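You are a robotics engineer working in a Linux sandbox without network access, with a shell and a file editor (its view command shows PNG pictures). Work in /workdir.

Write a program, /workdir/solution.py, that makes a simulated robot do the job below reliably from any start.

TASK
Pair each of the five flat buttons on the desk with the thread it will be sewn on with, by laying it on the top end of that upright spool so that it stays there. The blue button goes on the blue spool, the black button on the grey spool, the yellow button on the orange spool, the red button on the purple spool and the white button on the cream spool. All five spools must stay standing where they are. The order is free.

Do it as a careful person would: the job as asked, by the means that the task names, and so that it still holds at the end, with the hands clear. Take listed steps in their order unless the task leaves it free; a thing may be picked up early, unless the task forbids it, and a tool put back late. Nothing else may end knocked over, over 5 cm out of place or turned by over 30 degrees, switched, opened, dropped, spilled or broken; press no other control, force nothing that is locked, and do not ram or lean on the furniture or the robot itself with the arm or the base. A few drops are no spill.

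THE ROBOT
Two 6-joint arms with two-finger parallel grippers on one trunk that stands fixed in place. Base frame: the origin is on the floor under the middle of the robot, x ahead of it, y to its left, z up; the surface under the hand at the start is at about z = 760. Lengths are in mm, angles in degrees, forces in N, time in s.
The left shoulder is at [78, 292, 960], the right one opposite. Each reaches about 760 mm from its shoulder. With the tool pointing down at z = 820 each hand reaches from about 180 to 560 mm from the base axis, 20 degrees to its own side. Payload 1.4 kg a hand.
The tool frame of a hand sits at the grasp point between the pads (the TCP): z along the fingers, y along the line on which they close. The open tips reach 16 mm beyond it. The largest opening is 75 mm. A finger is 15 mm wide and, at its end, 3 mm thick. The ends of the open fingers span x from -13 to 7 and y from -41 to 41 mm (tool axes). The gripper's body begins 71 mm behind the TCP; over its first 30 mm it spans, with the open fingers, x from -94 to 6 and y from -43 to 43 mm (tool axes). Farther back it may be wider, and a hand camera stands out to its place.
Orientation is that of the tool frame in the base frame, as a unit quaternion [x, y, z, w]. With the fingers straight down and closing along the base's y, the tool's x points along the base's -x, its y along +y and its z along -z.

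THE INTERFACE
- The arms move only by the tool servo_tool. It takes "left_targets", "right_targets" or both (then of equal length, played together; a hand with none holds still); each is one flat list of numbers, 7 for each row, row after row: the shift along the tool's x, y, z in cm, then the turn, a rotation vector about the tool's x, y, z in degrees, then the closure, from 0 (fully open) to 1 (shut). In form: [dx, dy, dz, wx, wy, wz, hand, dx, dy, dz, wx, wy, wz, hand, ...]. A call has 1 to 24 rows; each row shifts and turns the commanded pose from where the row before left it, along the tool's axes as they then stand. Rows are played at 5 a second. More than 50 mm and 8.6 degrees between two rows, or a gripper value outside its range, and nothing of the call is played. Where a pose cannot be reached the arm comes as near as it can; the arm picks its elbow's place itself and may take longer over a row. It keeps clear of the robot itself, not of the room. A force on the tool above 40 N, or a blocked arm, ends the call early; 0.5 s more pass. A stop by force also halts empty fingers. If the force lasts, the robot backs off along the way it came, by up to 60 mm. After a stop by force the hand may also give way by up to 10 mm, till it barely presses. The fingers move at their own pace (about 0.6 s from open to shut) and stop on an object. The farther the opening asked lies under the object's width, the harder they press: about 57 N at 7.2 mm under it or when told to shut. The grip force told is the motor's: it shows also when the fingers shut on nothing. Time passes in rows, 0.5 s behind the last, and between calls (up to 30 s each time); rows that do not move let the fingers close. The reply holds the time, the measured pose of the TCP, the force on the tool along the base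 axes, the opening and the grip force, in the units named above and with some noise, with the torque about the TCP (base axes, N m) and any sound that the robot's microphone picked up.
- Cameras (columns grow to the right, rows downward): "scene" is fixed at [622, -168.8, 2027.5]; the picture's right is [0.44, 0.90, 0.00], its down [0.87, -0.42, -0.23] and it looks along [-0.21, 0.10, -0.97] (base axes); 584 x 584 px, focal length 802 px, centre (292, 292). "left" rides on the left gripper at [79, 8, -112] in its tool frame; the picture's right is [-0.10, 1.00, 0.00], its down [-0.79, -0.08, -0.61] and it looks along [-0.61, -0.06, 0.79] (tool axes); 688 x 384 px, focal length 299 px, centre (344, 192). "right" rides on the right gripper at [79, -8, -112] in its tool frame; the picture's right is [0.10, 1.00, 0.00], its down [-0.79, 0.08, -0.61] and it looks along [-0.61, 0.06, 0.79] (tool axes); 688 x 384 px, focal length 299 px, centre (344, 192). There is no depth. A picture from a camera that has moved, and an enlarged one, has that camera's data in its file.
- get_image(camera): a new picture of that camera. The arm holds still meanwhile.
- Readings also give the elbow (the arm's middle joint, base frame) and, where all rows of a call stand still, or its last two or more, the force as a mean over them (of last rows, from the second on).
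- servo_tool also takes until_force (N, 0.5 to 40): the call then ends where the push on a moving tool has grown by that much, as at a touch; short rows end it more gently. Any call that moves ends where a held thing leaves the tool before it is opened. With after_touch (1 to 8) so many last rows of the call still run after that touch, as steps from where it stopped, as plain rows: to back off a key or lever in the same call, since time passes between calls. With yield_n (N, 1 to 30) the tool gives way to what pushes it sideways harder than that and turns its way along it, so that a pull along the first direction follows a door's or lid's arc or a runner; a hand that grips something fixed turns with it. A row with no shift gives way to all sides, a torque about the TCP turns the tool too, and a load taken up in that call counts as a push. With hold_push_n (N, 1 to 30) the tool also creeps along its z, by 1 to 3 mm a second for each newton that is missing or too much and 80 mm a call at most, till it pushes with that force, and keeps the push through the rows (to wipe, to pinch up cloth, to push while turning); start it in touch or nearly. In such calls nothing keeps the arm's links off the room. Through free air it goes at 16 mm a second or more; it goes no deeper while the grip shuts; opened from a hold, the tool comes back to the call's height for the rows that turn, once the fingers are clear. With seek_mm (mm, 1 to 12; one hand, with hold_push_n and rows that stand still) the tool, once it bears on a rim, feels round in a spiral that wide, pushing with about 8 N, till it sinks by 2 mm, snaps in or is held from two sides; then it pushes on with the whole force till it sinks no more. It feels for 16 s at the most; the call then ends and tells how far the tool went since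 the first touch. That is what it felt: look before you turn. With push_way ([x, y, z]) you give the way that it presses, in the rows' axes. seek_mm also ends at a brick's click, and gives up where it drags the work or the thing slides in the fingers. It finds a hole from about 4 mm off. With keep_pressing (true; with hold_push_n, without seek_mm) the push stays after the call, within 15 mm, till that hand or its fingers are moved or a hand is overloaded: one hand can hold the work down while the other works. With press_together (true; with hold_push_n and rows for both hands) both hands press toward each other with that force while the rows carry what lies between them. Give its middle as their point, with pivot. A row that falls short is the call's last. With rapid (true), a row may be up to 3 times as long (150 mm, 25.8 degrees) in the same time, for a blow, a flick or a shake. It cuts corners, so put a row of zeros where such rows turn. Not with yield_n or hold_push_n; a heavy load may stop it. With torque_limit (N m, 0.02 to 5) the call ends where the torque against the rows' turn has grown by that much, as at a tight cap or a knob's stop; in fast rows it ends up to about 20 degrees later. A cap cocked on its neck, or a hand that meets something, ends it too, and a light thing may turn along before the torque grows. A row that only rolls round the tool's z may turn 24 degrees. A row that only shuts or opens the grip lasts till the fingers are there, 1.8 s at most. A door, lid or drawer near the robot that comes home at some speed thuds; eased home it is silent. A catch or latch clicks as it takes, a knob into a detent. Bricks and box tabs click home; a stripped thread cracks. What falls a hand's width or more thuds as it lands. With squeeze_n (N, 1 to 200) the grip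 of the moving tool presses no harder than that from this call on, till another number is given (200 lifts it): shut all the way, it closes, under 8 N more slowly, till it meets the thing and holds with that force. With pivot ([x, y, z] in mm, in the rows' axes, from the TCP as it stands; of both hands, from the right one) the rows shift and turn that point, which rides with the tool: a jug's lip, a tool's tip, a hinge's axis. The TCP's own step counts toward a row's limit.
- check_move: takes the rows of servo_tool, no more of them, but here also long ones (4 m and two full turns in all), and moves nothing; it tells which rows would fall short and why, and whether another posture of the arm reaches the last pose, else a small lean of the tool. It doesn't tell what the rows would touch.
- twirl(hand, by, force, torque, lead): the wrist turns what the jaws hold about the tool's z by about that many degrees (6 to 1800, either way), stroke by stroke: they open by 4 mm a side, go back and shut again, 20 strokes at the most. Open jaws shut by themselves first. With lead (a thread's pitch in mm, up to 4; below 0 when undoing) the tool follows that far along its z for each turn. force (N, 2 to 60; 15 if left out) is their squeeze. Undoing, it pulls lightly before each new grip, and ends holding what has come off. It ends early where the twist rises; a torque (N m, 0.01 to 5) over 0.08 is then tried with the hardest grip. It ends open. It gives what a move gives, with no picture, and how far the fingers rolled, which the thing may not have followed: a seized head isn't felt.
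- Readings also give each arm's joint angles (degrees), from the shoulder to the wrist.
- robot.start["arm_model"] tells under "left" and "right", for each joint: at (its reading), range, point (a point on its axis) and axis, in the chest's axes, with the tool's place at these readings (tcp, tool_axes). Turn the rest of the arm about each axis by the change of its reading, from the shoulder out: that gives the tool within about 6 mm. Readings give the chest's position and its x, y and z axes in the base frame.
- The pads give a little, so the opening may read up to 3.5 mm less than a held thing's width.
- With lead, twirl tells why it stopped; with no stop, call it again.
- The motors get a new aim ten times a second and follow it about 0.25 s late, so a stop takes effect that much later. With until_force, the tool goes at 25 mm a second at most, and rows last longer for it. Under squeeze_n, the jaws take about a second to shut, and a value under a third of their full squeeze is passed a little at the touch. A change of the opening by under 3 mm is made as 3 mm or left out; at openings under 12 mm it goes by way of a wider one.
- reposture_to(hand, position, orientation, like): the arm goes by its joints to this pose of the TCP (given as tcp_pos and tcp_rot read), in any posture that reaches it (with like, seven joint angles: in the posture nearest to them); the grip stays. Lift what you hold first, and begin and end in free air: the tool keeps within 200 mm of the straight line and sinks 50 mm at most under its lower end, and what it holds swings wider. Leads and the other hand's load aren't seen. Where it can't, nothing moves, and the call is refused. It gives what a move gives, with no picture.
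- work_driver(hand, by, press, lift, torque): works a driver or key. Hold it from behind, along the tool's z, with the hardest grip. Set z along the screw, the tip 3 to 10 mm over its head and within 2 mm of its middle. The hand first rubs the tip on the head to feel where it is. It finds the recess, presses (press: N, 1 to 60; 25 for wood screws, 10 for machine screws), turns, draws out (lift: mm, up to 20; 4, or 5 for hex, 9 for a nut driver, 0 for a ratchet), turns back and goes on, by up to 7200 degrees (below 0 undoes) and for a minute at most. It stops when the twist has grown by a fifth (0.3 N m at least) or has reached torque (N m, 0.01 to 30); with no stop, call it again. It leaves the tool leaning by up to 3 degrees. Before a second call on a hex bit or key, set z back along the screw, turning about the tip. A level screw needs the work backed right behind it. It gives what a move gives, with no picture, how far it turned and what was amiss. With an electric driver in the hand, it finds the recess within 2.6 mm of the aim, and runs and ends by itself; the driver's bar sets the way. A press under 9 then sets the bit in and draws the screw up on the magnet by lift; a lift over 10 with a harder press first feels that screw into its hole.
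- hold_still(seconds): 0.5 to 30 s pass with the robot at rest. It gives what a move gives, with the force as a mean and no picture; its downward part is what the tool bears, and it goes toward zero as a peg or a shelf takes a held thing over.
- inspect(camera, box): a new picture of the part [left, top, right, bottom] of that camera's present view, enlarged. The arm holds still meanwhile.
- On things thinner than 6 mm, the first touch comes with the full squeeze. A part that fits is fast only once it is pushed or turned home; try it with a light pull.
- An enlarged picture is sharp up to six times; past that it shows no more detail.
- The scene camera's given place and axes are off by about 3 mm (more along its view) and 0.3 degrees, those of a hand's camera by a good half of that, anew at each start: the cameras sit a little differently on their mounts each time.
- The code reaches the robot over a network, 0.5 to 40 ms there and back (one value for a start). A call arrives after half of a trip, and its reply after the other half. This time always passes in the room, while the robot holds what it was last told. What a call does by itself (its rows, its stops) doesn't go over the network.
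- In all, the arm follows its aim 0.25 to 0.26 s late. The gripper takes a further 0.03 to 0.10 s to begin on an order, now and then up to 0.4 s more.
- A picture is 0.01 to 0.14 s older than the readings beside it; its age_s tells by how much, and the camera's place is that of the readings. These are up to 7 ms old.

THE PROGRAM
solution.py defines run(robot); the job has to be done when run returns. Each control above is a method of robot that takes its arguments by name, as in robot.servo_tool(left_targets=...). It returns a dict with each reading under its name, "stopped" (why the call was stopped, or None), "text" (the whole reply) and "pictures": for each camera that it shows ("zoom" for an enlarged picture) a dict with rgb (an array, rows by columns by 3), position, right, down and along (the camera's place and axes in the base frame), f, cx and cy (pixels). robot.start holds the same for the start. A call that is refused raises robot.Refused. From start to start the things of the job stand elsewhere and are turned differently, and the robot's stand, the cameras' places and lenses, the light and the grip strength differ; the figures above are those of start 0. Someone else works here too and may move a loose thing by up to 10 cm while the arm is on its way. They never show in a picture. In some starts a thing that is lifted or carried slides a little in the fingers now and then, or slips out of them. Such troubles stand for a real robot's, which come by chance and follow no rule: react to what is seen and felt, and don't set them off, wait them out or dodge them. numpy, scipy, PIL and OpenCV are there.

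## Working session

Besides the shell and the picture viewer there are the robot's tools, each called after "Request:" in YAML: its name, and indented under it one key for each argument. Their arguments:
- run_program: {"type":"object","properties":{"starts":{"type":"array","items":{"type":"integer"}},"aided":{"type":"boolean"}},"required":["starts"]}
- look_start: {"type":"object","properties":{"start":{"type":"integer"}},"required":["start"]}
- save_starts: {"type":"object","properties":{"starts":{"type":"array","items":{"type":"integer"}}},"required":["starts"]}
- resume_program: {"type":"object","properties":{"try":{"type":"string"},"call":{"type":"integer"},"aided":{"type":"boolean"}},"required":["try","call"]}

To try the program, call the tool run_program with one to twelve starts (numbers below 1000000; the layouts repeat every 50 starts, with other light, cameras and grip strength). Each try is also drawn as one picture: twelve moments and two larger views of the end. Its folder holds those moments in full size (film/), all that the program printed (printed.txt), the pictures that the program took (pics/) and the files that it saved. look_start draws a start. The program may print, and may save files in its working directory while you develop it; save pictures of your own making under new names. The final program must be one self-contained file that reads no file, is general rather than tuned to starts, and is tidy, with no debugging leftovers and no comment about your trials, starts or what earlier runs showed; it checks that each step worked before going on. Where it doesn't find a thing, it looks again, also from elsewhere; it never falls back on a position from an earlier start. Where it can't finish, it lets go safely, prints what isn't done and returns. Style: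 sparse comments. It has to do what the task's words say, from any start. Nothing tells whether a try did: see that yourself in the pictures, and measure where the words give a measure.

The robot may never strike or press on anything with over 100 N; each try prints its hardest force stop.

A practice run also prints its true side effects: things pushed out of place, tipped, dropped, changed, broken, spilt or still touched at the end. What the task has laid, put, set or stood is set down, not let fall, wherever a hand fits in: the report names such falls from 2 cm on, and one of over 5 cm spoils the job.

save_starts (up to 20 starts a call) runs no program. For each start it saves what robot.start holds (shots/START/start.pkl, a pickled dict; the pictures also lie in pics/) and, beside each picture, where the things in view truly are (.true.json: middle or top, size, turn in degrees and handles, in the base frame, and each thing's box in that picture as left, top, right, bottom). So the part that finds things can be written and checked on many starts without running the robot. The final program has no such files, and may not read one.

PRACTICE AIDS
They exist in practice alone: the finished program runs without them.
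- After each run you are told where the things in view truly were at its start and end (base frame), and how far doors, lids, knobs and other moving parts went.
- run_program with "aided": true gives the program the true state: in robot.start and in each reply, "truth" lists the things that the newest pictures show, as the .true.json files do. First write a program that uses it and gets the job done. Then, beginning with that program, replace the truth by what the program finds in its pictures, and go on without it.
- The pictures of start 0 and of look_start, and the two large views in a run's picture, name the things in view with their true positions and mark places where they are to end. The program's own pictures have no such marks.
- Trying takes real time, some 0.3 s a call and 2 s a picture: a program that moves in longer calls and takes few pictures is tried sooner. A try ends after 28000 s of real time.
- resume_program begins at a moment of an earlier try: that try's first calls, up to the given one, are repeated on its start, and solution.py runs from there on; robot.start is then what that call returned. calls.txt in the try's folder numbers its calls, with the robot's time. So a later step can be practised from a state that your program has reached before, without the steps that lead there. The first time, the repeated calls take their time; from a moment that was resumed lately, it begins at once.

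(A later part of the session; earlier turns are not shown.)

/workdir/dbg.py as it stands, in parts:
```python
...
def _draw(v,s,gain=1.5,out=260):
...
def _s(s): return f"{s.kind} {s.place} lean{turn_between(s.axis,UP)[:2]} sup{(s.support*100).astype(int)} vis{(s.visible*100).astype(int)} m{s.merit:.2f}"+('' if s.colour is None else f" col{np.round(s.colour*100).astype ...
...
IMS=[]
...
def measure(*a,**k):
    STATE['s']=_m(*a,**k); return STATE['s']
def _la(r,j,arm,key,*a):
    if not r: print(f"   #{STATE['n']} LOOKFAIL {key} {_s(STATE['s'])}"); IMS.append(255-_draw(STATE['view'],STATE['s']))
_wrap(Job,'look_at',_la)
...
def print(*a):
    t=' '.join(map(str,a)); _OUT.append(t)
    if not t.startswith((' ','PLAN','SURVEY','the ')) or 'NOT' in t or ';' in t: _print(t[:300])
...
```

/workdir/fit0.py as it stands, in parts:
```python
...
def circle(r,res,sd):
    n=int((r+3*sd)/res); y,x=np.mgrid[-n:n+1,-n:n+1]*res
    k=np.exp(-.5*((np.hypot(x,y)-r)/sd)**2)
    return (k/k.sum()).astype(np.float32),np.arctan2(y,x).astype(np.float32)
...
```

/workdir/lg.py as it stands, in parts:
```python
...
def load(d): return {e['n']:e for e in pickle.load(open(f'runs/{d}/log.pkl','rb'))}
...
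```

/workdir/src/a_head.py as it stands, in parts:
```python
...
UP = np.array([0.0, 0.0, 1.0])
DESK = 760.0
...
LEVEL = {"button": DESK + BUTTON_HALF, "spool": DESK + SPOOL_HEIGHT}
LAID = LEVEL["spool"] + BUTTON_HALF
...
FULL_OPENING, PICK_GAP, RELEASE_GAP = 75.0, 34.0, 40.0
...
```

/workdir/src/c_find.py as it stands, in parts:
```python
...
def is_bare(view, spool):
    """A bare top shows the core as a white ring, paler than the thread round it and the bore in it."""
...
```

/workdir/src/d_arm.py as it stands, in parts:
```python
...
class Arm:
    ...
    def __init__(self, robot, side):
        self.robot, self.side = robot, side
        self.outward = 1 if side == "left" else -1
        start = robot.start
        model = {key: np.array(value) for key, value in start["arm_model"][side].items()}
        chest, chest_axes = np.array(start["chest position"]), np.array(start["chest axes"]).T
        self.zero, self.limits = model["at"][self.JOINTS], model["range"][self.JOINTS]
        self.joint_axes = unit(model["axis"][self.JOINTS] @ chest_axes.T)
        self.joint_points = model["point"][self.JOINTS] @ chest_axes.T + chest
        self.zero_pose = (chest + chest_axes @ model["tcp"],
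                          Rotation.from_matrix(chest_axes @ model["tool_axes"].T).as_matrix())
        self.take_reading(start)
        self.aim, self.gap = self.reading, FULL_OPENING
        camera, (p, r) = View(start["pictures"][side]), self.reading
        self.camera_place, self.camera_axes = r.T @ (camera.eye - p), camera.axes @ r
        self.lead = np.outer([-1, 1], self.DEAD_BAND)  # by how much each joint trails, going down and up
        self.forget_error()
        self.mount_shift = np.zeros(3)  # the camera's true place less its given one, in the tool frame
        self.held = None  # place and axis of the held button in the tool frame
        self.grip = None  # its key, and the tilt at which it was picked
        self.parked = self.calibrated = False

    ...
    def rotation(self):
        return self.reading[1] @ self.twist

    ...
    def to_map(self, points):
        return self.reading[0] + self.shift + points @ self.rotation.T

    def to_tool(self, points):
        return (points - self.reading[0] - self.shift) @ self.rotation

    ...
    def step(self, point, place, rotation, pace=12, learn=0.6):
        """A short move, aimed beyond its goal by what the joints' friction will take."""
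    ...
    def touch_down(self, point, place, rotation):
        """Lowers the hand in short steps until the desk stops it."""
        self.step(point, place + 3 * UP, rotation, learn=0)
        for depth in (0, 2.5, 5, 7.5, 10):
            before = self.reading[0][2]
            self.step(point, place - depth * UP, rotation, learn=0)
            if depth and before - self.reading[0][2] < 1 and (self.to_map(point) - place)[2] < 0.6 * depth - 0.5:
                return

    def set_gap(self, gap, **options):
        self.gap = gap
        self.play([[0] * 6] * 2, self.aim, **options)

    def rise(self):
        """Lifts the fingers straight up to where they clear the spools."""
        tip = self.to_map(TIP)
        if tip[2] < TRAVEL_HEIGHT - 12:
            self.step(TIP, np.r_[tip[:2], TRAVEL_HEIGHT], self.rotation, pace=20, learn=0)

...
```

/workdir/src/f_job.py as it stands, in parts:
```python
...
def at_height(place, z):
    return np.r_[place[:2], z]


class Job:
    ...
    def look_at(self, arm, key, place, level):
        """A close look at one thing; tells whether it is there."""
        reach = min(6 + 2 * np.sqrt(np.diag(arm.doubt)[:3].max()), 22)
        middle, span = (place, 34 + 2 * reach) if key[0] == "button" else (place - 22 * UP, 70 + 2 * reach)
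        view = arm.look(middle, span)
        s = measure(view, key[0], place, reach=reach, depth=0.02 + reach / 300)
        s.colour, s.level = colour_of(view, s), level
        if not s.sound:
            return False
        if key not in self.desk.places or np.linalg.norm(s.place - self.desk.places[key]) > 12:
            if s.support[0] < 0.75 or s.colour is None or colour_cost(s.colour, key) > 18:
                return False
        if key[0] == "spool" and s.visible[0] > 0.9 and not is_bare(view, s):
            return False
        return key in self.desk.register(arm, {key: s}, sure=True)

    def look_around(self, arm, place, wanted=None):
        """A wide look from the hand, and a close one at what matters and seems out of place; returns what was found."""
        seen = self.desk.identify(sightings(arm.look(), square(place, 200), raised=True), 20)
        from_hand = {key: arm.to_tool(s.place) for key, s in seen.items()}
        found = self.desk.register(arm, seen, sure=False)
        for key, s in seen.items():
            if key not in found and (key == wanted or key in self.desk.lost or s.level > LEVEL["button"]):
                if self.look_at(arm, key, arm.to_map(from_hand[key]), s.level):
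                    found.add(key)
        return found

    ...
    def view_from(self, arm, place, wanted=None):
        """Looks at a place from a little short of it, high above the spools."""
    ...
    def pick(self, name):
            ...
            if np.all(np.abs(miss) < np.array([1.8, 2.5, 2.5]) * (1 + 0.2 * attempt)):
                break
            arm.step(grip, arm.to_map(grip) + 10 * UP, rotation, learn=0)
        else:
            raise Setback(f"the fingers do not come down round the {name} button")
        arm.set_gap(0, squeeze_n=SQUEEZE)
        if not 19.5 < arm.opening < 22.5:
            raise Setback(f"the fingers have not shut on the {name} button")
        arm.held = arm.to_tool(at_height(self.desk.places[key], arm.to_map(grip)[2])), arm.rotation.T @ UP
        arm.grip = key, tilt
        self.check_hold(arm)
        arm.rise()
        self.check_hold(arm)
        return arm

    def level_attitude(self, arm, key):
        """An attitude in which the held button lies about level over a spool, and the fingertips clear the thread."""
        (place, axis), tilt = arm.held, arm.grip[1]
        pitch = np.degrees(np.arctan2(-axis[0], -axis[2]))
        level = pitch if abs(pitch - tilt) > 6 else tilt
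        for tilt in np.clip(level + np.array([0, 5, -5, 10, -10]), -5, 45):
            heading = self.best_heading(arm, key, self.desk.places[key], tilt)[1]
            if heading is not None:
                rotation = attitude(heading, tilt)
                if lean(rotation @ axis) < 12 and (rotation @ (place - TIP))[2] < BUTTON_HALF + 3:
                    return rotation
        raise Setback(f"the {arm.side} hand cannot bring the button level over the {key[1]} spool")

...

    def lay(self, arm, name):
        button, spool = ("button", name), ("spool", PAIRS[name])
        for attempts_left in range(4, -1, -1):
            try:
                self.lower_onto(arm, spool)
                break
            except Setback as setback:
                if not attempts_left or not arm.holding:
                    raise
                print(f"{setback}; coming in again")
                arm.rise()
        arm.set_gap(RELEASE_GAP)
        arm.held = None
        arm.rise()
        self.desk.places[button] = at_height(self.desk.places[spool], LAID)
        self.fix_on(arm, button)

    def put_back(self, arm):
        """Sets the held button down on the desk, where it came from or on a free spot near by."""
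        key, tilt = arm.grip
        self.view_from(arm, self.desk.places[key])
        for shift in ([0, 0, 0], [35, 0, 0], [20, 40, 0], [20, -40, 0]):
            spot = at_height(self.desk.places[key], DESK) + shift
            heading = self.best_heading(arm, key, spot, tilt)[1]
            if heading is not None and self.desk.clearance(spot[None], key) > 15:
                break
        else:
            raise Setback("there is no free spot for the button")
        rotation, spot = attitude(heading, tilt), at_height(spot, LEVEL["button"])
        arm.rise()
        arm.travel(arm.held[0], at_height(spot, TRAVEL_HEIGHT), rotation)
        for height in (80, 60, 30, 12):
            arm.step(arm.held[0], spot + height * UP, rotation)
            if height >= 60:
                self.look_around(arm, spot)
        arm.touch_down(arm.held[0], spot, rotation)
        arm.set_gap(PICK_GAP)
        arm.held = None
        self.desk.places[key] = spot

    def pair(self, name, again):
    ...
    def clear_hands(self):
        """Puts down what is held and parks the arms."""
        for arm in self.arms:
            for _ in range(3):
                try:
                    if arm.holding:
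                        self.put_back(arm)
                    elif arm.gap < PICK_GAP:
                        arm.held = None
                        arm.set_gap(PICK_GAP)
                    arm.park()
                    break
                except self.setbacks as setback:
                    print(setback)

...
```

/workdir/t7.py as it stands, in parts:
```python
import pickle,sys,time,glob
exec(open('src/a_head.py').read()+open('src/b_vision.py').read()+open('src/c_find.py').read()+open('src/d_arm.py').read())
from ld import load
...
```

View /workdir/v/a.png

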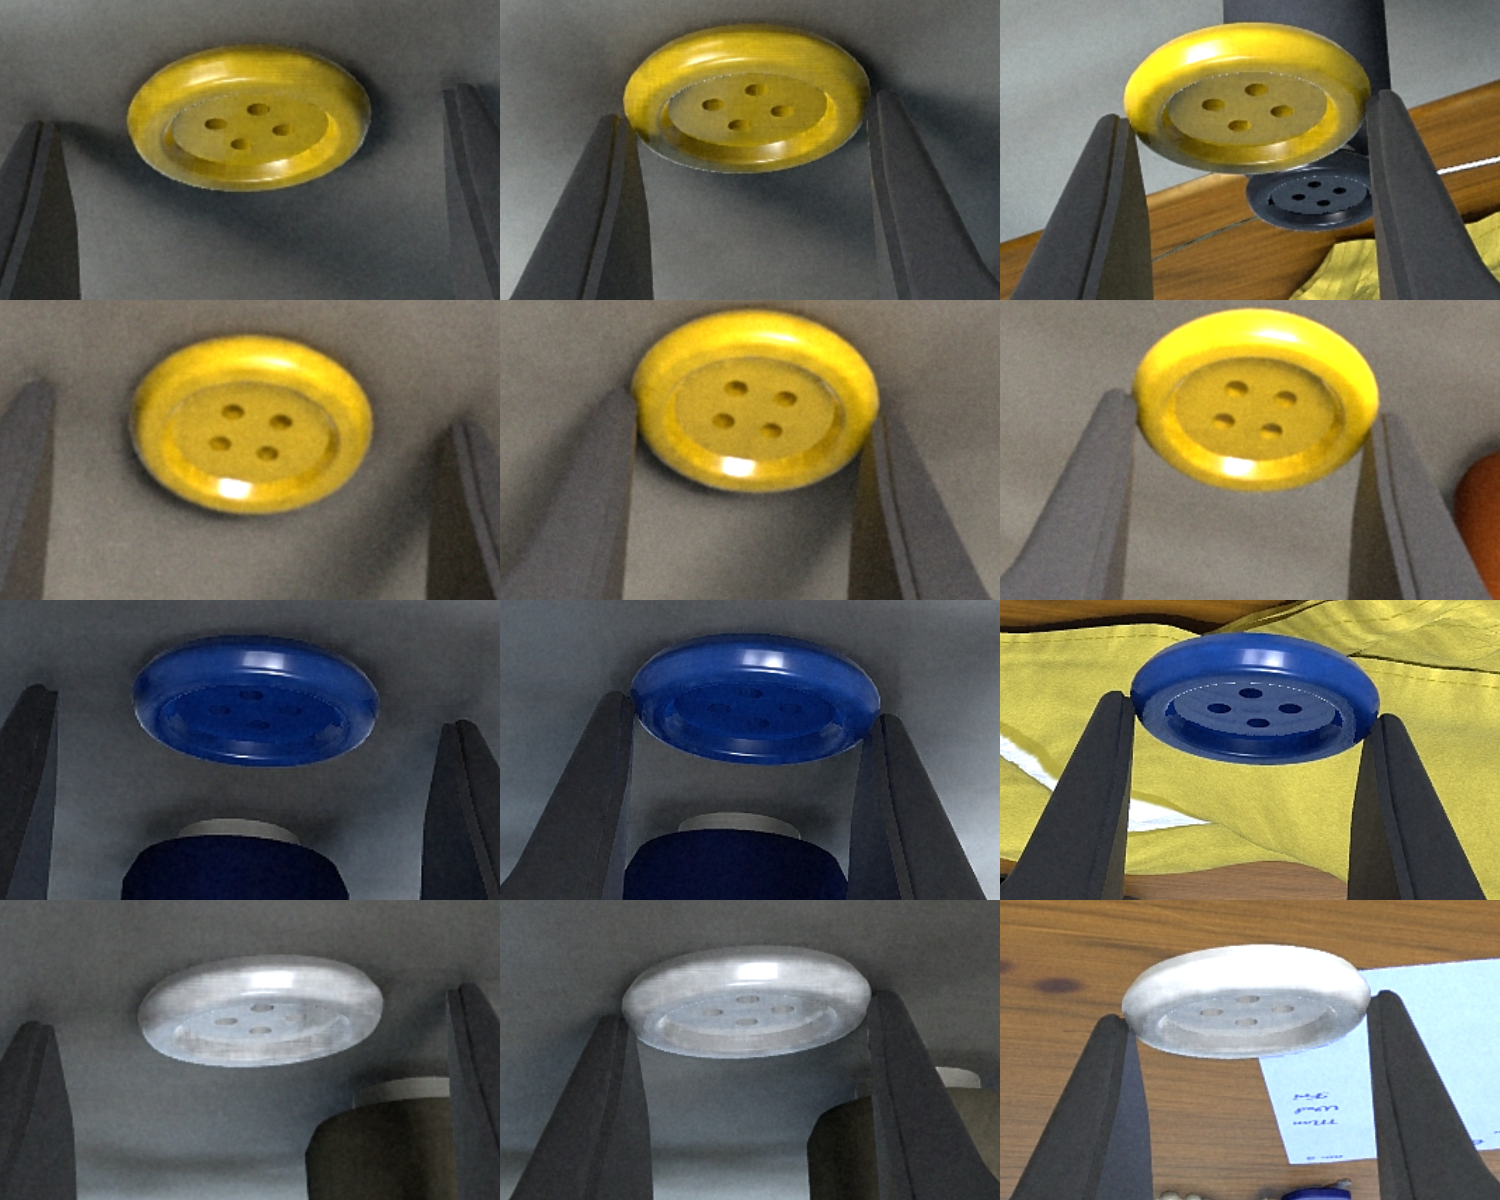

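```bash
cd /workdir && grep -A40 "HOME cream h=24" runs/011_start4/log.txt | cut -c1-160 | head -24; grep -A44 "HOME cream h=24" runs/011_start16/log.txt | cut -c1-160 | head -34; grep -A44 "HOME grey h=24" runs/011_start0/log.txt | cut -c1-160 | head -24
```

```text
  HOME cream h=24 None miss[ 0.6 -0.5 -0.2]
   #90 HELD [ 4.4  0.2 14.5] axis[-27.8  -0.  -50.1] fit[ 3.6  0.1 15.9] [-26.9  -0. ] open 20.6 sup0.73 m0.54
  step to [462.7 221.8 827. ] miss[-0.2 -0.7  0.7] rot[-0.4  0.1 -0.2] F[-2.2, 0.0, 1.9]
   #91 ok  cream spool [463.  221.6 817.7] lean[-0.   0.1] sup[ 97 100  98  92] vis[72 70 92 84] m0.43 col[-67   2  10] mv[ 0.1 -0. ]
   #91 dshift[-0.1  0.1  0.2] dtw[-0.  0.  0.] shift[-5.  -3.7  4.1] sd[1.  0.9 0.5 0.3 0.4 0.9]
   target in tool [ 9.3  0.6 24.9] tip z 67.2
  HOME cream h=9 None miss[-0.9 -0.3  0.6]
  step to [462.8 221.8 824.1] miss[-0.3 -0.4 -0.8] rot[0.3 0.2 0.1] F[-0.2, 1.1, 1.8]
  step to [462.8 221.8 819.8] miss[ 0.1  0.1 -0.1] rot[-0.1 -0.   0.1] F[-0.9, -1.3, 1.7]
   #92 HELD [ 4.   0.2 14.5] axis[-28.4  -0.  -49.8] fit[ 4.   0.2 14.5] [-29.6  -0.2] open 20.6 sup0.88 m0.56
   #93 ok  cream spool [462.8 223.4 818.5] lean[0.  0.1] sup[100   0  96 100] vis[39  0 83 56] m0.28 col[-92   4  13] mv[0.1 0.1]
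   #93 dshift[-0.3 -1.4 -0.2] dtw[-0.  0.  0.] shift[-5.3 -5.1  3.8] sd[0.9 1.  0.5 0.3 0.4 1. ]
   target in tool [ 5.7  1.6 17.6] tip z 59.1
  gap 40.0 -> 39.4 force 0.1 
  step to [461.9 220.4 861.9] miss[-1.7  0.3 -4.1] rot[0.1 0.3 0. ] F[0.3, -0.5, -1.8]
   #94 ok  white button [463.2 220.5 822.6] lean[-0.4 -0.7] sup[95] vis[100] m0.68 col[ 38  -4 -11] mv[ 0.7 -0.2]
   #94 dshift[-0.7  1.3 -1.5] dtw[0.  0.2 0. ] shift[-6.  -3.8  2.3] sd[1.1 1.  0.8 0.4 0.5 1. ]
   target in tool [20.1 -0.2 49.9] tip z 96.2
  travel left to [379.5 237.8 910. ] miss[ 3.6 -0.7 -1. ] t=236.1
  travel left to [225 500 960] miss[ 2.  -1.9 -0.9] t=239.1
    seen white button [464.7 219.6 819.9] lean[ 0.  -0.7] sup[100] vis[100] m0.85 col[63 -3 -5]
    seen yellow button [495.6 -42.9 819.9] lean[-0.5 -0.6] sup[100] vis[100] m0.82 col[ 53  15 124]
    seen red button [472.4 144.3 819.9] lean[-0.8 -0.2] sup[100] vis[100] m0.71 col[ 26 123  -2]
    seen blue button [ 474.3 -237.6  819.9] lean[ 1.1 -0.2] sup[95] vis[100] m0.69 col[ 20 -67 -71]
  HOME cream h=24 None miss[ 1.4  0.8 -0.7]
   #89 HELD [ 7.8  0.2 12.6] axis[-38.4  -0.4 -42.5] fit[ 8.8  0.3 10.8] [-38.2  -0.4] open 20.8 sup0.84 m0.61
  step to [517.  284.5 827. ] miss[0.1 1.  0.3] rot[-0.2 -0.3 -0.1] F[0.5, 0.2, 3.7]
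   #90 LOOKFAIL ('spool', 'cream') spool [516.4 282.6 818.3] lean[-0.1  0.2] sup[100  45  81  71] vis[100 100 100 100] m0.39 col[-43   3   6]
    seen ----- button [527.7 163.9 749. ] lean[ 0.3 -0.2] sup[76] vis[53] m0.20 col[-180   15  -48]
   #91 ok  cream spool [516.1 282.7 818.4] lean[-0.1  0.4] sup[95 75 87 78] vis[100 100 100 100] m0.44 col[-43   3   6] mv[-0.  -0.2]
   #91 ok  red button [511.1 176.1 820.3] lean[ 1.6 -1.3] sup[87] vis[100] m0.52 col[ 45 112  -5] mv[-0.2 -0.1]
   #91 dshift[ 0.4  1.6 -0.2] dtw[-0.   0.1  0.2] shift[-3.6  1.4 -7.9] sd[1.  0.9 0.4 0.3 0.5 0.7]
   target in tool [15.1 -2.5 20.4] tip z 67.2
  step to [516.9 284.3 827. ] miss[-0.6 -0.7 -0.3] rot[0.1 0.1 0.1] F[-3.6, 1.4, -0.1]
   #92 LOOKFAIL ('spool', 'cream') spool [517.6 284.2 818.3] lean[-0.   0.2] sup[100  41  85  81] vis[100 100 100 100] m0.39 col[-47   2   6]
   #93 ok  cream spool [517.6 284.1 818.2] lean[-0.   0.3] sup[97 75 87 87] vis[100 100 100 100] m0.44 col[-46   3   7] mv[0.4 0.1]
   #93 ok  red button [513.6 176.2 820.1] lean[ 0.3 -0.2] sup[87] vis[100] m0.54 col[ 45 107  -5] mv[ 0.2 -0.2]
   #93 dshift[-0.2  0.2 -0.2] dtw[ 0.   0.1 -0. ] shift[-3.8  1.5 -8.1] sd[0.9 0.8 0.4 0.2 0.5 0.6]
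   target in tool [13.5  0.7 21.1] tip z 66.6
  HOME cream h=9 None miss[-1.4 -0.5 -0.7]
  step to [517.3 284.4 822.8] miss[0.8 0.3 2.1] rot[ 0.  -0.4  0.2] F[0.3, 0.8, 4.0]
  step to [517.3 284.4 821.4] miss[ 0.2 -0.5 -0.9] rot[-0.2  0.1 -0.1] F[-0.8, -0.4, 1.2]
  step to [517.3 284.4 819. ] miss[-0.6  0.2 -0.5] rot[-0.2  0.2 -0.1] F[-0.6, -0.3, 2.6]
   #94 HELD [ 7.3  0.2 12.6] axis[-39.   -0.5 -42. ] fit[ 7.2  0.1 12.8] [-40.1  -0.5] open 20.8 sup0.92 m0.59
   #95 ok  cream spool [517.1 286.2 817.9] lean[0.  0.1] sup[100   0  98  95] vis[45  0 87 62] m0.27 col[-65   4   6] mv[-0.1  0.1]
   #95 dshift[ 0.  -1.7  0.1] dtw[ 0.  0. -0.] shift[-3.8 -0.2 -8. ] sd[0.9 1.  0.4 0.3 0.5 0.6]
   target in tool [ 9.1  2.  14.7] tip z 59.0
  gap 40.0 -> 39.8 force 0.0 
  step to [520.5 282.5 861.9] miss[-0.9 -1.3 -4.1] rot[-0.   0.5 -0.1] F[-1.1, -0.3, -2.6]
   #96 ok  white button [516.7 281.5 822.9] lean[-0.3 -1.3] sup[96] vis[100] m0.66 col[ 40  -6 -14] mv[ 0.6 -0.3]
   #96 dshift[-0.8  2.8 -1.7] dtw[0.  0.1 0. ] shift[-4.6  2.7 -9.7] sd[1.1 1.  0.7 0.4 0.5 0.7]
   target in tool [30.5 -0.  42.9] tip z 96.1
  travel left to [426.9 287.5 910. ] miss[ 4.   2.4 -2.1] t=234.7
  travel left to [225 500 960] miss[ 2.  -2.  -0.8] t=238.0
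    seen white button [518.9 282.6 819.9] lean[ 0.8 -1.5] sup[100] vis[100] m0.77 col[65 -3 -6]
    seen yellow button [584.1  50.3 819.9] lean[-0.2 -0.8] sup[100] vis[100] m0.74 col[ 54  16 139]
    seen blue button [ 547.2 -216.2  819.9] lean[ 0.9 -0.7] sup[100] vis[100] m0.65 col[ 26 -79 -73]
    seen red button [513.3 177.2 819.9] lean[0.  0.1] sup[90] vis[100] m0.61 col[ 23 127  -5]
  HOME grey h=24 None miss[0.2 1.8 1.3]
   #34 HELD [ 1.8  0.2 17. ] axis[-11.4   0.2 -56.2] fit[ 2.3  0.1 16. ] [-11.    0.5] open 20.6 sup0.92 m0.57
  step to [ 541.9 -198.4  827. ] miss[0.3 0.7 1.9] rot[-0.3  0.   0.2] F[-0.3, 0.9, 1.0]
   #35 ok  grey spool [ 541.5 -198.6  818.3] lean[-0.1  0. ] sup[100 100 100  85] vis[54 45 81 65] m0.31 col[-48  -4 -12] mv[-0.1 -0.1]
   #35 dshift[ 0.1  0.2 -0.1] dtw[-0.1 -0.  -0. ] shift[  2.1 -10.4   0. ] sd[0.9 0.9 0.7 0.3 0.4 0.5]
   target in tool [ 5.  -0.6 29.6] tip z 70.9
  HOME grey h=9 None miss[0.4 0.9 2.2]
  step to [ 541.8 -198.4  825.7] miss[-0.1  0.  -1.4] rot[ 0.   0.  -0.1] F[6.8, 2.7, 1.2]
  step to [ 541.8 -198.4  820.8] miss[-2.6 -0.4 -3.7] rot[-0.   0.5  0.1] F[3.6, 1.5, 2.0]
   #36 HELD [ 1.6  0.2 17.4] axis[-11.2  -0.  -56.2] fit[ 2.2  0.1 16.3] [-10.8  -0.4] open 20.6 sup0.94 m0.56
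   #37 ok  grey spool [ 541.  -198.4  819.3] lean[-0.2  0.4] sup[ 0  0 98  0] vis[ 0  0 66  0] m0.11 mv[0.1 0. ]
   #37 dshift[ 0.1 -0.2 -0.2] dtw[-0.   0.1 -0. ] shift[  2.2 -10.7  -0.2] sd[0.9 1.  0.9 0.3 0.4 0.6]
   target in tool [-1.   0.3 18.7] tip z 59.1
  step to [ 534.6 -199.6  831.1] miss[-1.5  0.7 -3.5] rot[-0.1  0.6  0.2] F[9.2, 2.2, -1.7]
   #38 HELD [ 1.2  0.3 17.9] axis[-11.2  -0.2 -56.2] fit[ 2.   0.2 16.5] [-11.4  -0.4] open 20.6 sup0.88 m0.43
  step to [ 541.8 -198.4  827. ] miss[2.9 0.2 1.9] rot[ 0.3 -0.7 -0. ] F[-7.8, -1.4, -1.0]
   #39 ok  grey spool [ 541.6 -199.   818.4] lean[-0.  0.] sup[100 100  93  82] vis[62 58 83 71] m0.33 col[-50  -5 -12] mv[-0.1 -0.1]
   #39 dshift[-0.   0.5 -0.1] dtw[ 0. -0.  0.] shift[  2.2 -10.2  -0.3] sd[0.9 1.  0.8 0.3 0.4 0.6]
   target in tool [ 6.8 -0.1 30. ] tip z 71.6
  step to [ 541.8 -198.5  827. ] miss[-1.3  1.2 -1.2] rot[-0.1  0.4  0.4] F[-6.8, -2.1, 0.5]
   #40 ok  grey spool [ 541.5 -197.3  817.7] lean[-0. -0.] sup[100   0  97  78] vis[37  0 77 59] m0.22 col[-56  -5 -12] mv[-0.2  0.2]
   #40 dshift[ 0.3 -0.9  0.1] dtw[-0.  0. -0.] shift[  2.4 -11.1  -0.2] sd[0.8 0.9 0.8 0.3 0.4 0.7]
   target in tool [ 2.1  0.3 28. ] tip z 68.8
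  HOME grey h=9 None miss[-1.1 -0.2 -0.8]
```

```bash
cd /workdir && cat > t19.py <<'E'
import pickle,glob,numpy as np,cv2
S=[]
for k,f in enumerate(sorted(glob.glob('runs/011_*/steps.pkl'))):
    for side,(st,g,l,e),o,m,t in pickle.load(open(f,'rb')):
        if e is not None and o.get('learn',1): S.append((k*2+(side=='left'),st,g,l,e,m,t))
print(len(S))
M=np.array([s[5] for s in S]); print('rms',np.sqrt((M**2).mean(0)),'p99',np.percentile(np.abs(M),99,axis=0))
im=np.full((900,1500,3),255,np.uint8)
col=[(255,0,0),(0,160,0),(0,0,255),(200,0,200),(0,170,200),(160,160,0),(0,0,0),(120,120,120)]
for j in range(6):
    ox,oy=250+500*(j%3),225+450*(j//3)
    cv2.line(im,(ox-240,oy),(ox+240,oy),(180,)*3);cv2.line(im,(ox,oy-210),(ox,oy+210),(180,)*3)
    for v in(-1,-.5,.5,1): cv2.line(im,(ox-240,int(oy-v*140)),(ox+240,int(oy-v*140)),(230,)*3)
    for k,st,g,l,e,m,t in S:
        x=g[j]+l[j]-st[j]; y=g[j]+l[j]-e[j]
        cv2.circle(im,(int(ox+np.clip(x,-4,4)*58),int(oy-np.clip(y,-1.5,1.5)*140)),2,col[k],-1)
cv2.imwrite('v/a.png',im)
E
python t19.py
```

```text
246
rms [1.06921494 0.8403174  1.64632993] p99 [2.84184974 2.01715841 5.01604467]
```

View /workdir/v/a.png

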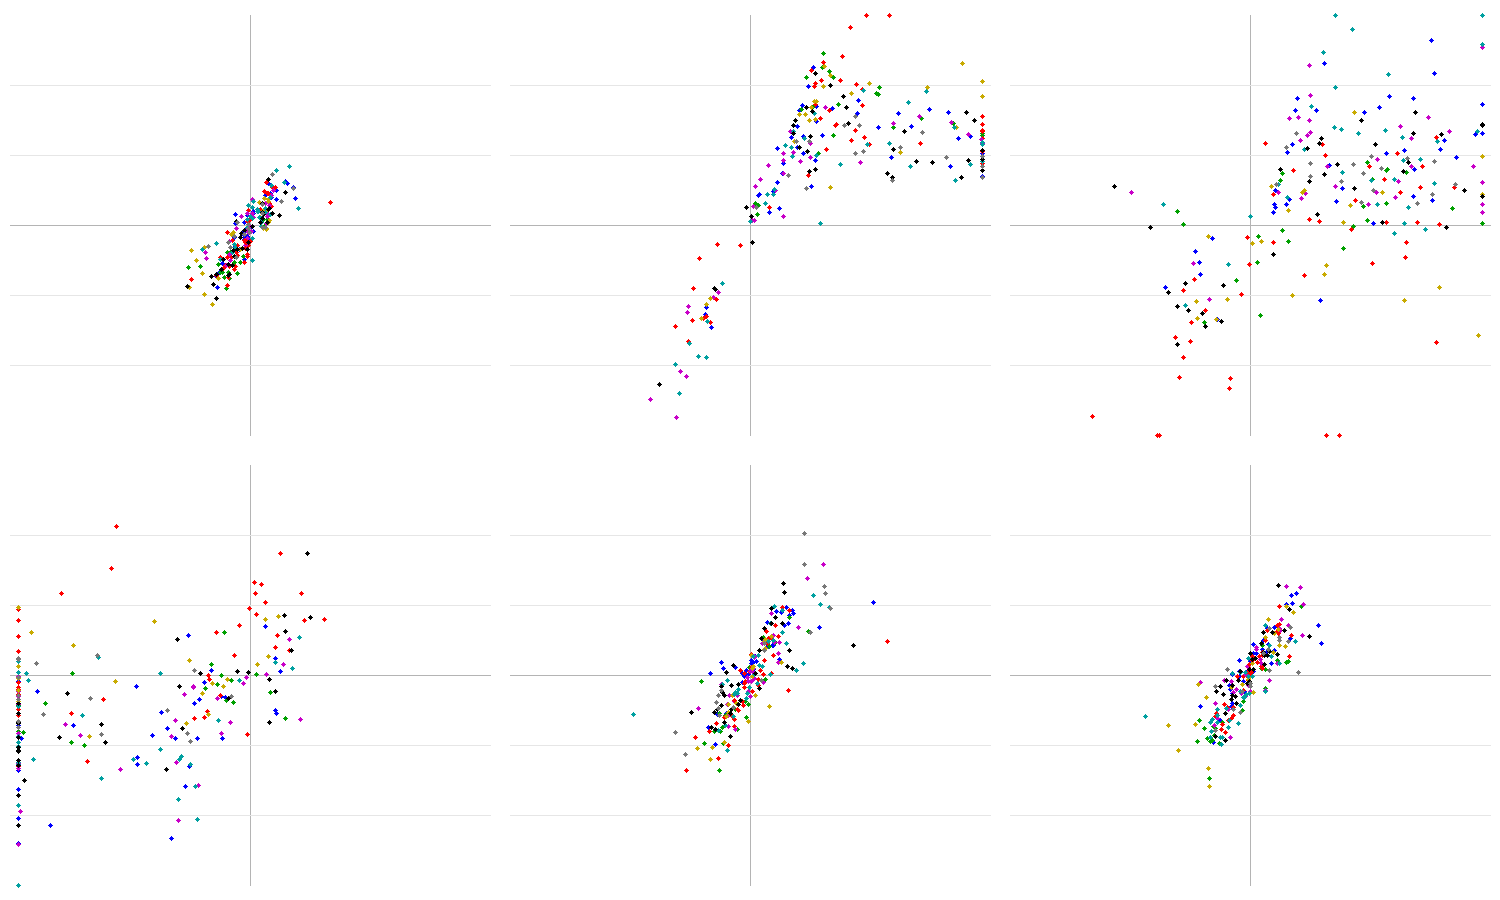

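```bash
cd /workdir && cat > ed.py <<'E'
def sub(f,a,b,n=1):
    f={'h':'src/a_head.py','v':'src/b_vision.py','c':'src/c_find.py','a':'src/d_arm.py','m':'src/e_map.py','j':'src/f_job.py'}.get(f,f)
    s=open(f).read(); assert s.count(a)>=1,(f,a)
    if n==1: assert s.count(a)==1,(f,a,s.count(a))
    open(f,'w').write(s.replace(a,b))
E
python - <<'E'
from ed import sub
sub('j','''        s = measure(view, key[0], place, reach=reach, depth=0.02 + reach / 300)
''','''        fits = [measure(view, key[0], place, reach=r, depth=r / 200) for r in (2.5, reach)]
        s = max(fits, key=lambda s: s.sound + s.merit - 0.004 * np.linalg.norm(s.place - place))
        self.last = s
''')
sub('j','''        if key[0] == "spool" and s.visible[0] > 0.9 and not is_bare(view, s):
            return False
''','')
sub('j','''(key == wanted or key in self.desk.lost or s.level > LEVEL["button"]):''','''(key == wanted or key in self.desk.lost or s.kind == "spool"):''')
sub('a','''        """Lowers the hand in short steps until the desk stops it."""''','''        """Lowers the hand in short steps until the desk stops it, then eases the pressure."""''')
sub('a','''< 0.6 * depth - 0.5:
                return
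''','''< 0.6 * depth - 0.5:
                break
        self.step(point, np.r_[place[:2], self.to_map(point)[2] - 0.7], rotation, learn=0)
''')
sub('a',"self.grip = None  # its key, and the tilt at which it was picked","self.grip = None  # its key, and the place and tilt at which it was picked")
sub('j','''        arm.held = arm.to_tool(at_height(self.desk.places[key], arm.to_map(grip)[2])), arm.rotation.T @ UP
        arm.grip = key, tilt
''','''        place = self.desk.places.pop(key)
        arm.held = arm.to_tool(at_height(place, arm.to_map(grip)[2])), arm.rotation.T @ UP
        arm.grip = key, place, tilt
''')
sub('j','arm.held, arm.grip[1]','arm.held, arm.grip[2]')
sub('j','''        key, tilt = arm.grip
        self.view_from(arm, self.desk.places[key])
        for shift in ([0, 0, 0], [35, 0, 0], [20, 40, 0], [20, -40, 0]):
            spot = at_height(self.desk.places[key], DESK) + shift
''','''        key, origin, tilt = arm.grip
        self.view_from(arm, origin)
        for shift in [(0, 0), *((x, y) for y in (0, 40, -40, 80, -80) for x in (20, -20, 50))]:
            spot = np.r_[origin[:2] + shift, DESK]
''')
sub('j','''                    elif arm.gap < PICK_GAP:
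                        arm.held = None
                        arm.set_gap(PICK_GAP)
''','''                    elif arm.gap < PICK_GAP:
                        self.let_go(arm, PICK_GAP, arm.held and arm.grip[1])
''')
sub('j','''        arm.set_gap(RELEASE_GAP)
        arm.held = None
        arm.rise()
        self.desk.places[button] = at_height(self.desk.places[spool], LAID)
''','''        self.let_go(arm, RELEASE_GAP, at_height(self.desk.places[spool], LAID))
        arm.rise()
''')
sub('j','''        arm.set_gap(PICK_GAP)
        arm.held = None
        self.desk.places[key] = spot
''','''        self.let_go(arm, PICK_GAP, spot)
''')
sub('j','''    def lay(self, arm, name):''','''    def let_go(self, arm, gap, place):
        """Opens the fingers, and enters where the button that they had is to be expected."""
        if arm.held:
            self.desk.places[arm.grip[0]], arm.held = place, None
        arm.set_gap(gap)

    def lay(self, arm, name):''')
sub('dbg.py',"_s(STATE['s'])}\"); IMS.append(255-_draw(STATE['view'],STATE['s']))","_s(j.last)}\"); IMS.append(255-_draw(STATE['view'],j.last))")
E
sh mk.sh dbg.py
```

```text
(no output)
```

Request:
run_program:
  starts: [3,6,13,19,20,23,27,29]
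  aided: true

```text
start 3: the program ran to its end; ended at 259 s after 281 calls; force stops 0; side effects: none; picture: runs/012_start3/film.png
truly, at the start (base frame, mm): button middle [474.0, -359.0, 762.0], turned 33.0 degrees; thread spool middle [582.0, -303.0, 789.0], turned -125.0 degrees; button middle [491.0, -233.0, 762.0], turned -8.0 degrees; thread spool middle [551.0, -177.0, 789.0], turned 91.0 degrees; button middle [487.0, -155.0, 762.0], turned 164.0 degrees; thread spool middle [581.0, -76.0, 789.0], turned 101.0 degrees; button middle [416.0, 15.0, 762.0], turned -165.0 degrees; thread spool middle [517.0, 47.0, 789.0], turned -163.0 degrees; button middle [476.0, 169.0, 762.0], turned 27.0 degrees; thread spool middle [536.0, 129.0, 789.0], turned 77.0 degrees; sewing thread middle [685.0, -368.0, 760.0]; wrist strap middle [676.0, -530.0, 762.0]
truly, at the end (base frame, mm): button middle [582.0, -303.0, 820.0], turned 37.0 degrees; thread spool middle [582.0, -303.0, 789.0], turned -125.0 degrees; button middle [550.0, -176.0, 820.0], turned -4.0 degrees; thread spool middle [551.0, -177.0, 789.0], turned 91.0 degrees; button middle [584.0, -76.0, 820.0], turned 168.0 degrees; thread spool middle [581.0, -76.0, 789.0], turned 101.0 degrees; button middle [519.0, 47.0, 820.0], turned -159.0 degrees; thread spool middle [517.0, 47.0, 789.0], turned -163.0 degrees; button middle [536.0, 129.0, 820.0], turned 26.0 degrees; thread spool middle [536.0, 129.0, 789.0], turned 77.0 degrees
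end real 416 t 252.7

start 6: the program ran to its end; ended at 229 s after 259 calls; force stops 0; side effects: none; picture: runs/012_start6/film.png
truly, at the start (base frame, mm): button middle [350.0, -347.0, 762.0], turned -83.0 degrees; thread spool middle [465.0, -276.0, 789.0], turned 3.0 degrees; button middle [449.0, -202.0, 762.0], turned -173.0 degrees; thread spool middle [498.0, -232.0, 789.0], turned -91.0 degrees; button middle [446.0, -141.0, 762.0], turned -157.0 degrees; thread spool middle [545.0, -180.0, 789.0], turned -74.0 degrees; button middle [450.0, 100.0, 762.0], turned -88.0 degrees; thread spool middle [481.0, 76.0, 789.0], turned 76.0 degrees; button middle [432.0, 175.0, 762.0], turned 150.0 degrees; thread spool middle [488.0, 181.0, 789.0], turned 98.0 degrees; sewing thread middle [635.0, -318.0, 760.0]; wrist strap middle [626.0, -480.0, 762.0]
truly, at the end (base frame, mm): button middle [465.0, -275.0, 820.0], turned -75.0 degrees; thread spool middle [465.0, -276.0, 789.0], turned 3.0 degrees; button middle [498.0, -232.0, 820.0], turned -160.0 degrees; thread spool middle [498.0, -232.0, 789.0], turned -91.0 degrees; button middle [546.0, -181.0, 820.0], turned -162.0 degrees; thread spool middle [545.0, -180.0, 789.0], turned -74.0 degrees; button middle [483.0, 76.0, 820.0], turned -80.0 degrees; thread spool middle [481.0, 76.0, 789.0], turned 76.0 degrees; button middle [491.0, 181.0, 820.0], turned 136.0 degrees; thread spool middle [488.0, 181.0, 789.0], turned 98.0 degrees; wrist strap middle [626.0, -480.0, 762.0]
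end real 359 t 225.1

start 13: the program ran to its end; ended at 268 s after 293 calls; force stops 0; side effects: none; picture: runs/012_start13/film.png
truly, at the start (base frame, mm): button middle [402.0, -295.0, 762.0], turned 61.0 degrees; thread spool middle [494.0, -273.0, 789.0], turned 156.0 degrees; button middle [355.0, -235.0, 762.0], turned 124.0 degrees; thread spool middle [448.0, -183.0, 789.0], turned -111.0 degrees; button middle [420.0, -148.0, 762.0], turned 0.0 degrees; thread spool middle [513.0, -109.0, 789.0], turned -172.0 degrees; button middle [394.0, 39.0, 762.0], turned 176.0 degrees; thread spool middle [515.0, 71.0, 789.0], turned 156.0 degrees; button middle [348.0, 156.0, 762.0], turned 4.0 degrees; thread spool middle [451.0, 179.0, 789.0], turned -141.0 degrees; sewing thread middle [635.0, -368.0, 760.0]; pair of shorts middle [717.0, -146.0, 766.0], its own corners [[639.0, -13.0, 761.0], [625.0, -9.0, 761.0], [655.0, -371.0, 762.0], [605.0, -248.0, 762.0]], 56% lying open
truly, at the end (base frame, mm): button middle [495.0, -273.0, 820.0], turned 63.0 degrees; thread spool middle [494.0, -273.0, 789.0], turned 156.0 degrees; button middle [448.0, -183.0, 820.0], turned 123.0 degrees; thread spool middle [448.0, -183.0, 789.0], turned -111.0 degrees; button middle [512.0, -109.0, 820.0], turned 14.0 degrees; thread spool middle [513.0, -109.0, 789.0], turned -172.0 degrees; button middle [513.0, 70.0, 820.0], turned -177.0 degrees; thread spool middle [515.0, 71.0, 789.0], turned 156.0 degrees; button middle [451.0, 179.0, 820.0], turned 11.0 degrees; thread spool middle [451.0, 179.0, 789.0], turned -141.0 degrees; wrist strap middle [626.0, -530.0, 762.0]
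black button: the black button is not where it was
end real 463 t 262.0

start 19: the program ran to its end; ended at 260 s after 281 calls; force stops 0; side effects: none; picture: runs/012_start19/film.png
truly, at the start (base frame, mm): button middle [421.0, -342.0, 762.0], turned 46.0 degrees; thread spool middle [531.0, -284.0, 789.0], turned -135.0 degrees; button middle [441.0, -219.0, 762.0], turned -73.0 degrees; thread spool middle [504.0, -209.0, 789.0], turned 25.0 degrees; button middle [462.0, -153.0, 762.0], turned 143.0 degrees; thread spool middle [567.0, -72.0, 789.0], turned -134.0 degrees; button middle [396.0, 93.0, 762.0], turned 0.0 degrees; thread spool middle [483.0, 12.0, 789.0], turned 59.0 degrees; button middle [447.0, 204.0, 762.0], turned 117.0 degrees; thread spool middle [579.0, 120.0, 789.0], turned 41.0 degrees
truly, at the end (base frame, mm): button middle [532.0, -284.0, 820.0], turned 61.0 degrees; thread spool middle [531.0, -284.0, 789.0], turned -135.0 degrees; button middle [504.0, -210.0, 820.0], turned -73.0 degrees; thread spool middle [504.0, -209.0, 789.0], turned 25.0 degrees; button middle [570.0, -71.0, 820.0], turned 143.0 degrees; thread spool middle [567.0, -72.0, 789.0], turned -134.0 degrees; button middle [482.0, 12.0, 820.0], turned 2.0 degrees; thread spool middle [483.0, 12.0, 789.0], turned 59.0 degrees; button middle [581.0, 119.0, 820.0], turned 116.0 degrees; thread spool middle [579.0, 120.0, 789.0], turned 41.0 degrees
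blue button: the blue button has moved
end real 437 t 253.1

start 20: the program ran to its end; ended at 251 s after 275 calls; force stops 0; side effects: none; picture: runs/012_start20/film.png
truly, at the start (base frame, mm): button middle [431.0, -235.0, 762.0], turned 21.0 degrees; thread spool middle [494.0, -222.0, 789.0], turned -114.0 degrees; button middle [432.0, -115.0, 762.0], turned -58.0 degrees; thread spool middle [467.0, -159.0, 789.0], turned -146.0 degrees; button middle [310.0, -94.0, 762.0], turned 143.0 degrees; thread spool middle [490.0, 14.0, 789.0], turned -14.0 degrees; button middle [397.0, 159.0, 762.0], turned -169.0 degrees; thread spool middle [485.0, 95.0, 789.0], turned -80.0 degrees; button middle [306.0, 269.0, 762.0], turned 94.0 degrees; thread spool middle [457.0, 291.0, 789.0], turned -10.0 degrees; sewing thread middle [635.0, -268.0, 760.0]
truly, at the end (base frame, mm): button middle [495.0, -221.0, 820.0], turned 13.0 degrees; thread spool middle [494.0, -222.0, 789.0], turned -114.0 degrees; button middle [468.0, -160.0, 820.0], turned -119.0 degrees; thread spool middle [467.0, -159.0, 789.0], turned -146.0 degrees; button middle [493.0, 13.0, 820.0], turned 158.0 degrees; thread spool middle [490.0, 14.0, 789.0], turned -14.0 degrees; button middle [486.0, 94.0, 820.0], turned -171.0 degrees; thread spool middle [485.0, 95.0, 789.0], turned -80.0 degrees; button middle [459.0, 291.0, 820.0], turned 98.0 degrees; thread spool middle [457.0, 291.0, 789.0], turned -10.0 degrees; wrist strap middle [626.0, -430.0, 762.0]
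end real 413 t 244.2

start 23: the program ran to its end; ended at 255 s after 277 calls; force stops 0; side effects: none; picture: runs/012_start23/film.png
truly, at the start (base frame, mm): button middle [481.0, -218.0, 762.0], turned 46.0 degrees; thread spool middle [543.0, -199.0, 789.0], turned 29.0 degrees; button middle [405.0, -133.0, 762.0], turned -83.0 degrees; thread spool middle [510.0, -75.0, 789.0], turned -134.0 degrees; button middle [428.0, -48.0, 762.0], turned 102.0 degrees; thread spool middle [583.0, 19.0, 789.0], turned 121.0 degrees; button middle [421.0, 178.0, 762.0], turned 60.0 degrees; thread spool middle [553.0, 137.0, 789.0], turned 66.0 degrees; button middle [450.0, 312.0, 762.0], turned 25.0 degrees; thread spool middle [504.0, 313.0, 789.0], turned -59.0 degrees; sewing thread middle [685.0, -268.0, 760.0]; wrist strap middle [676.0, -430.0, 762.0]; pair of shorts middle [767.0, -46.0, 766.0], its own corners [[689.0, 87.0, 761.0], [675.0, 91.0, 761.0], [705.0, -271.0, 762.0], [655.0, -148.0, 762.0]], 56% lying open; charging cable plug middle [725.0, -448.0, 763.0], turned -54.0 degrees
truly, at the end (base frame, mm): button middle [542.0, -199.0, 820.0], turned 38.0 degrees; thread spool middle [543.0, -199.0, 789.0], turned 29.0 degrees; button middle [508.0, -76.0, 820.0], turned -75.0 degrees; thread spool middle [510.0, -75.0, 789.0], turned -134.0 degrees; button middle [585.0, 17.0, 820.0], turned 112.0 degrees; thread spool middle [583.0, 19.0, 789.0], turned 121.0 degrees; button middle [555.0, 137.0, 820.0], turned 61.0 degrees; thread spool middle [553.0, 137.0, 789.0], turned 66.0 degrees; button middle [506.0, 312.0, 820.0], turned 27.0 degrees; thread spool middle [504.0, 313.0, 789.0], turned -59.0 degrees
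black button: the black button has moved
end real 406 t 251.5

start 27: the program ran to its end; ended at 331 s after 344 calls; force stops 0; side effects: none; picture: runs/012_start27/film.png
truly, at the start (base frame, mm): button middle [359.0, -327.0, 762.0], turned -126.0 degrees; thread spool middle [515.0, -251.0, 789.0], turned -124.0 degrees; button middle [393.0, -193.0, 762.0], turned 77.0 degrees; thread spool middle [461.0, -166.0, 789.0], turned 144.0 degrees; button middle [432.0, -139.0, 762.0], turned -1.0 degrees; thread spool middle [514.0, -68.0, 789.0], turned 165.0 degrees; button middle [343.0, 85.0, 762.0], turned 74.0 degrees; thread spool middle [449.0, 21.0, 789.0], turned -166.0 degrees; button middle [413.0, 226.0, 762.0], turned -135.0 degrees; thread spool middle [515.0, 190.0, 789.0], turned 105.0 degrees; sewing thread middle [635.0, -318.0, 760.0]
truly, at the end (base frame, mm): button middle [515.0, -251.0, 820.0], turned -126.0 degrees; thread spool middle [515.0, -251.0, 789.0], turned -124.0 degrees; button middle [462.0, -166.0, 820.0], turned 78.0 degrees; thread spool middle [461.0, -166.0, 789.0], turned 144.0 degrees; button middle [516.0, -68.0, 820.0], turned 5.0 degrees; thread spool middle [514.0, -68.0, 789.0], turned 165.0 degrees; button middle [448.0, 21.0, 820.0], turned 75.0 degrees; thread spool middle [449.0, 21.0, 789.0], turned -166.0 degrees; button middle [516.0, 190.0, 820.0], turned -136.0 degrees; thread spool middle [515.0, 190.0, 789.0], turned 105.0 degrees
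blue button: the blue button is not where it was
yellow button: the yellow button has moved
the yellow button is NOT on the orange spool
end real 548 t 324.5

start 29: the program ran to its end; ended at 242 s after 273 calls; force stops 0; side effects: none; picture: runs/012_start29/film.png
truly, at the start (base frame, mm): button middle [369.0, -292.0, 762.0], turned -159.0 degrees; thread spool middle [477.0, -310.0, 789.0], turned 133.0 degrees; button middle [383.0, -206.0, 762.0], turned -72.0 degrees; thread spool middle [498.0, -185.0, 789.0], turned -32.0 degrees; button middle [352.0, -104.0, 762.0], turned -138.0 degrees; thread spool middle [545.0, -105.0, 789.0], turned 149.0 degrees; button middle [334.0, 64.0, 762.0], turned -150.0 degrees; thread spool middle [498.0, 126.0, 789.0], turned -53.0 degrees; button middle [439.0, 212.0, 762.0], turned 35.0 degrees; thread spool middle [470.0, 213.0, 789.0], turned -16.0 degrees; sewing thread middle [635.0, -318.0, 760.0]
truly, at the end (base frame, mm): button middle [478.0, -310.0, 820.0], turned -160.0 degrees; thread spool middle [477.0, -310.0, 789.0], turned 133.0 degrees; button middle [498.0, -186.0, 820.0], turned -71.0 degrees; thread spool middle [498.0, -185.0, 789.0], turned -32.0 degrees; button middle [545.0, -105.0, 820.0], turned -144.0 degrees; thread spool middle [545.0, -105.0, 789.0], turned 149.0 degrees; button middle [498.0, 126.0, 820.0], turned -139.0 degrees; thread spool middle [498.0, 126.0, 789.0], turned -53.0 degrees; button middle [472.0, 214.0, 820.0], turned 28.0 degrees; thread spool middle [470.0, 213.0, 789.0], turned -16.0 degrees; wrist strap middle [626.0, -480.0, 762.0]
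end real 397 t 236.2
```

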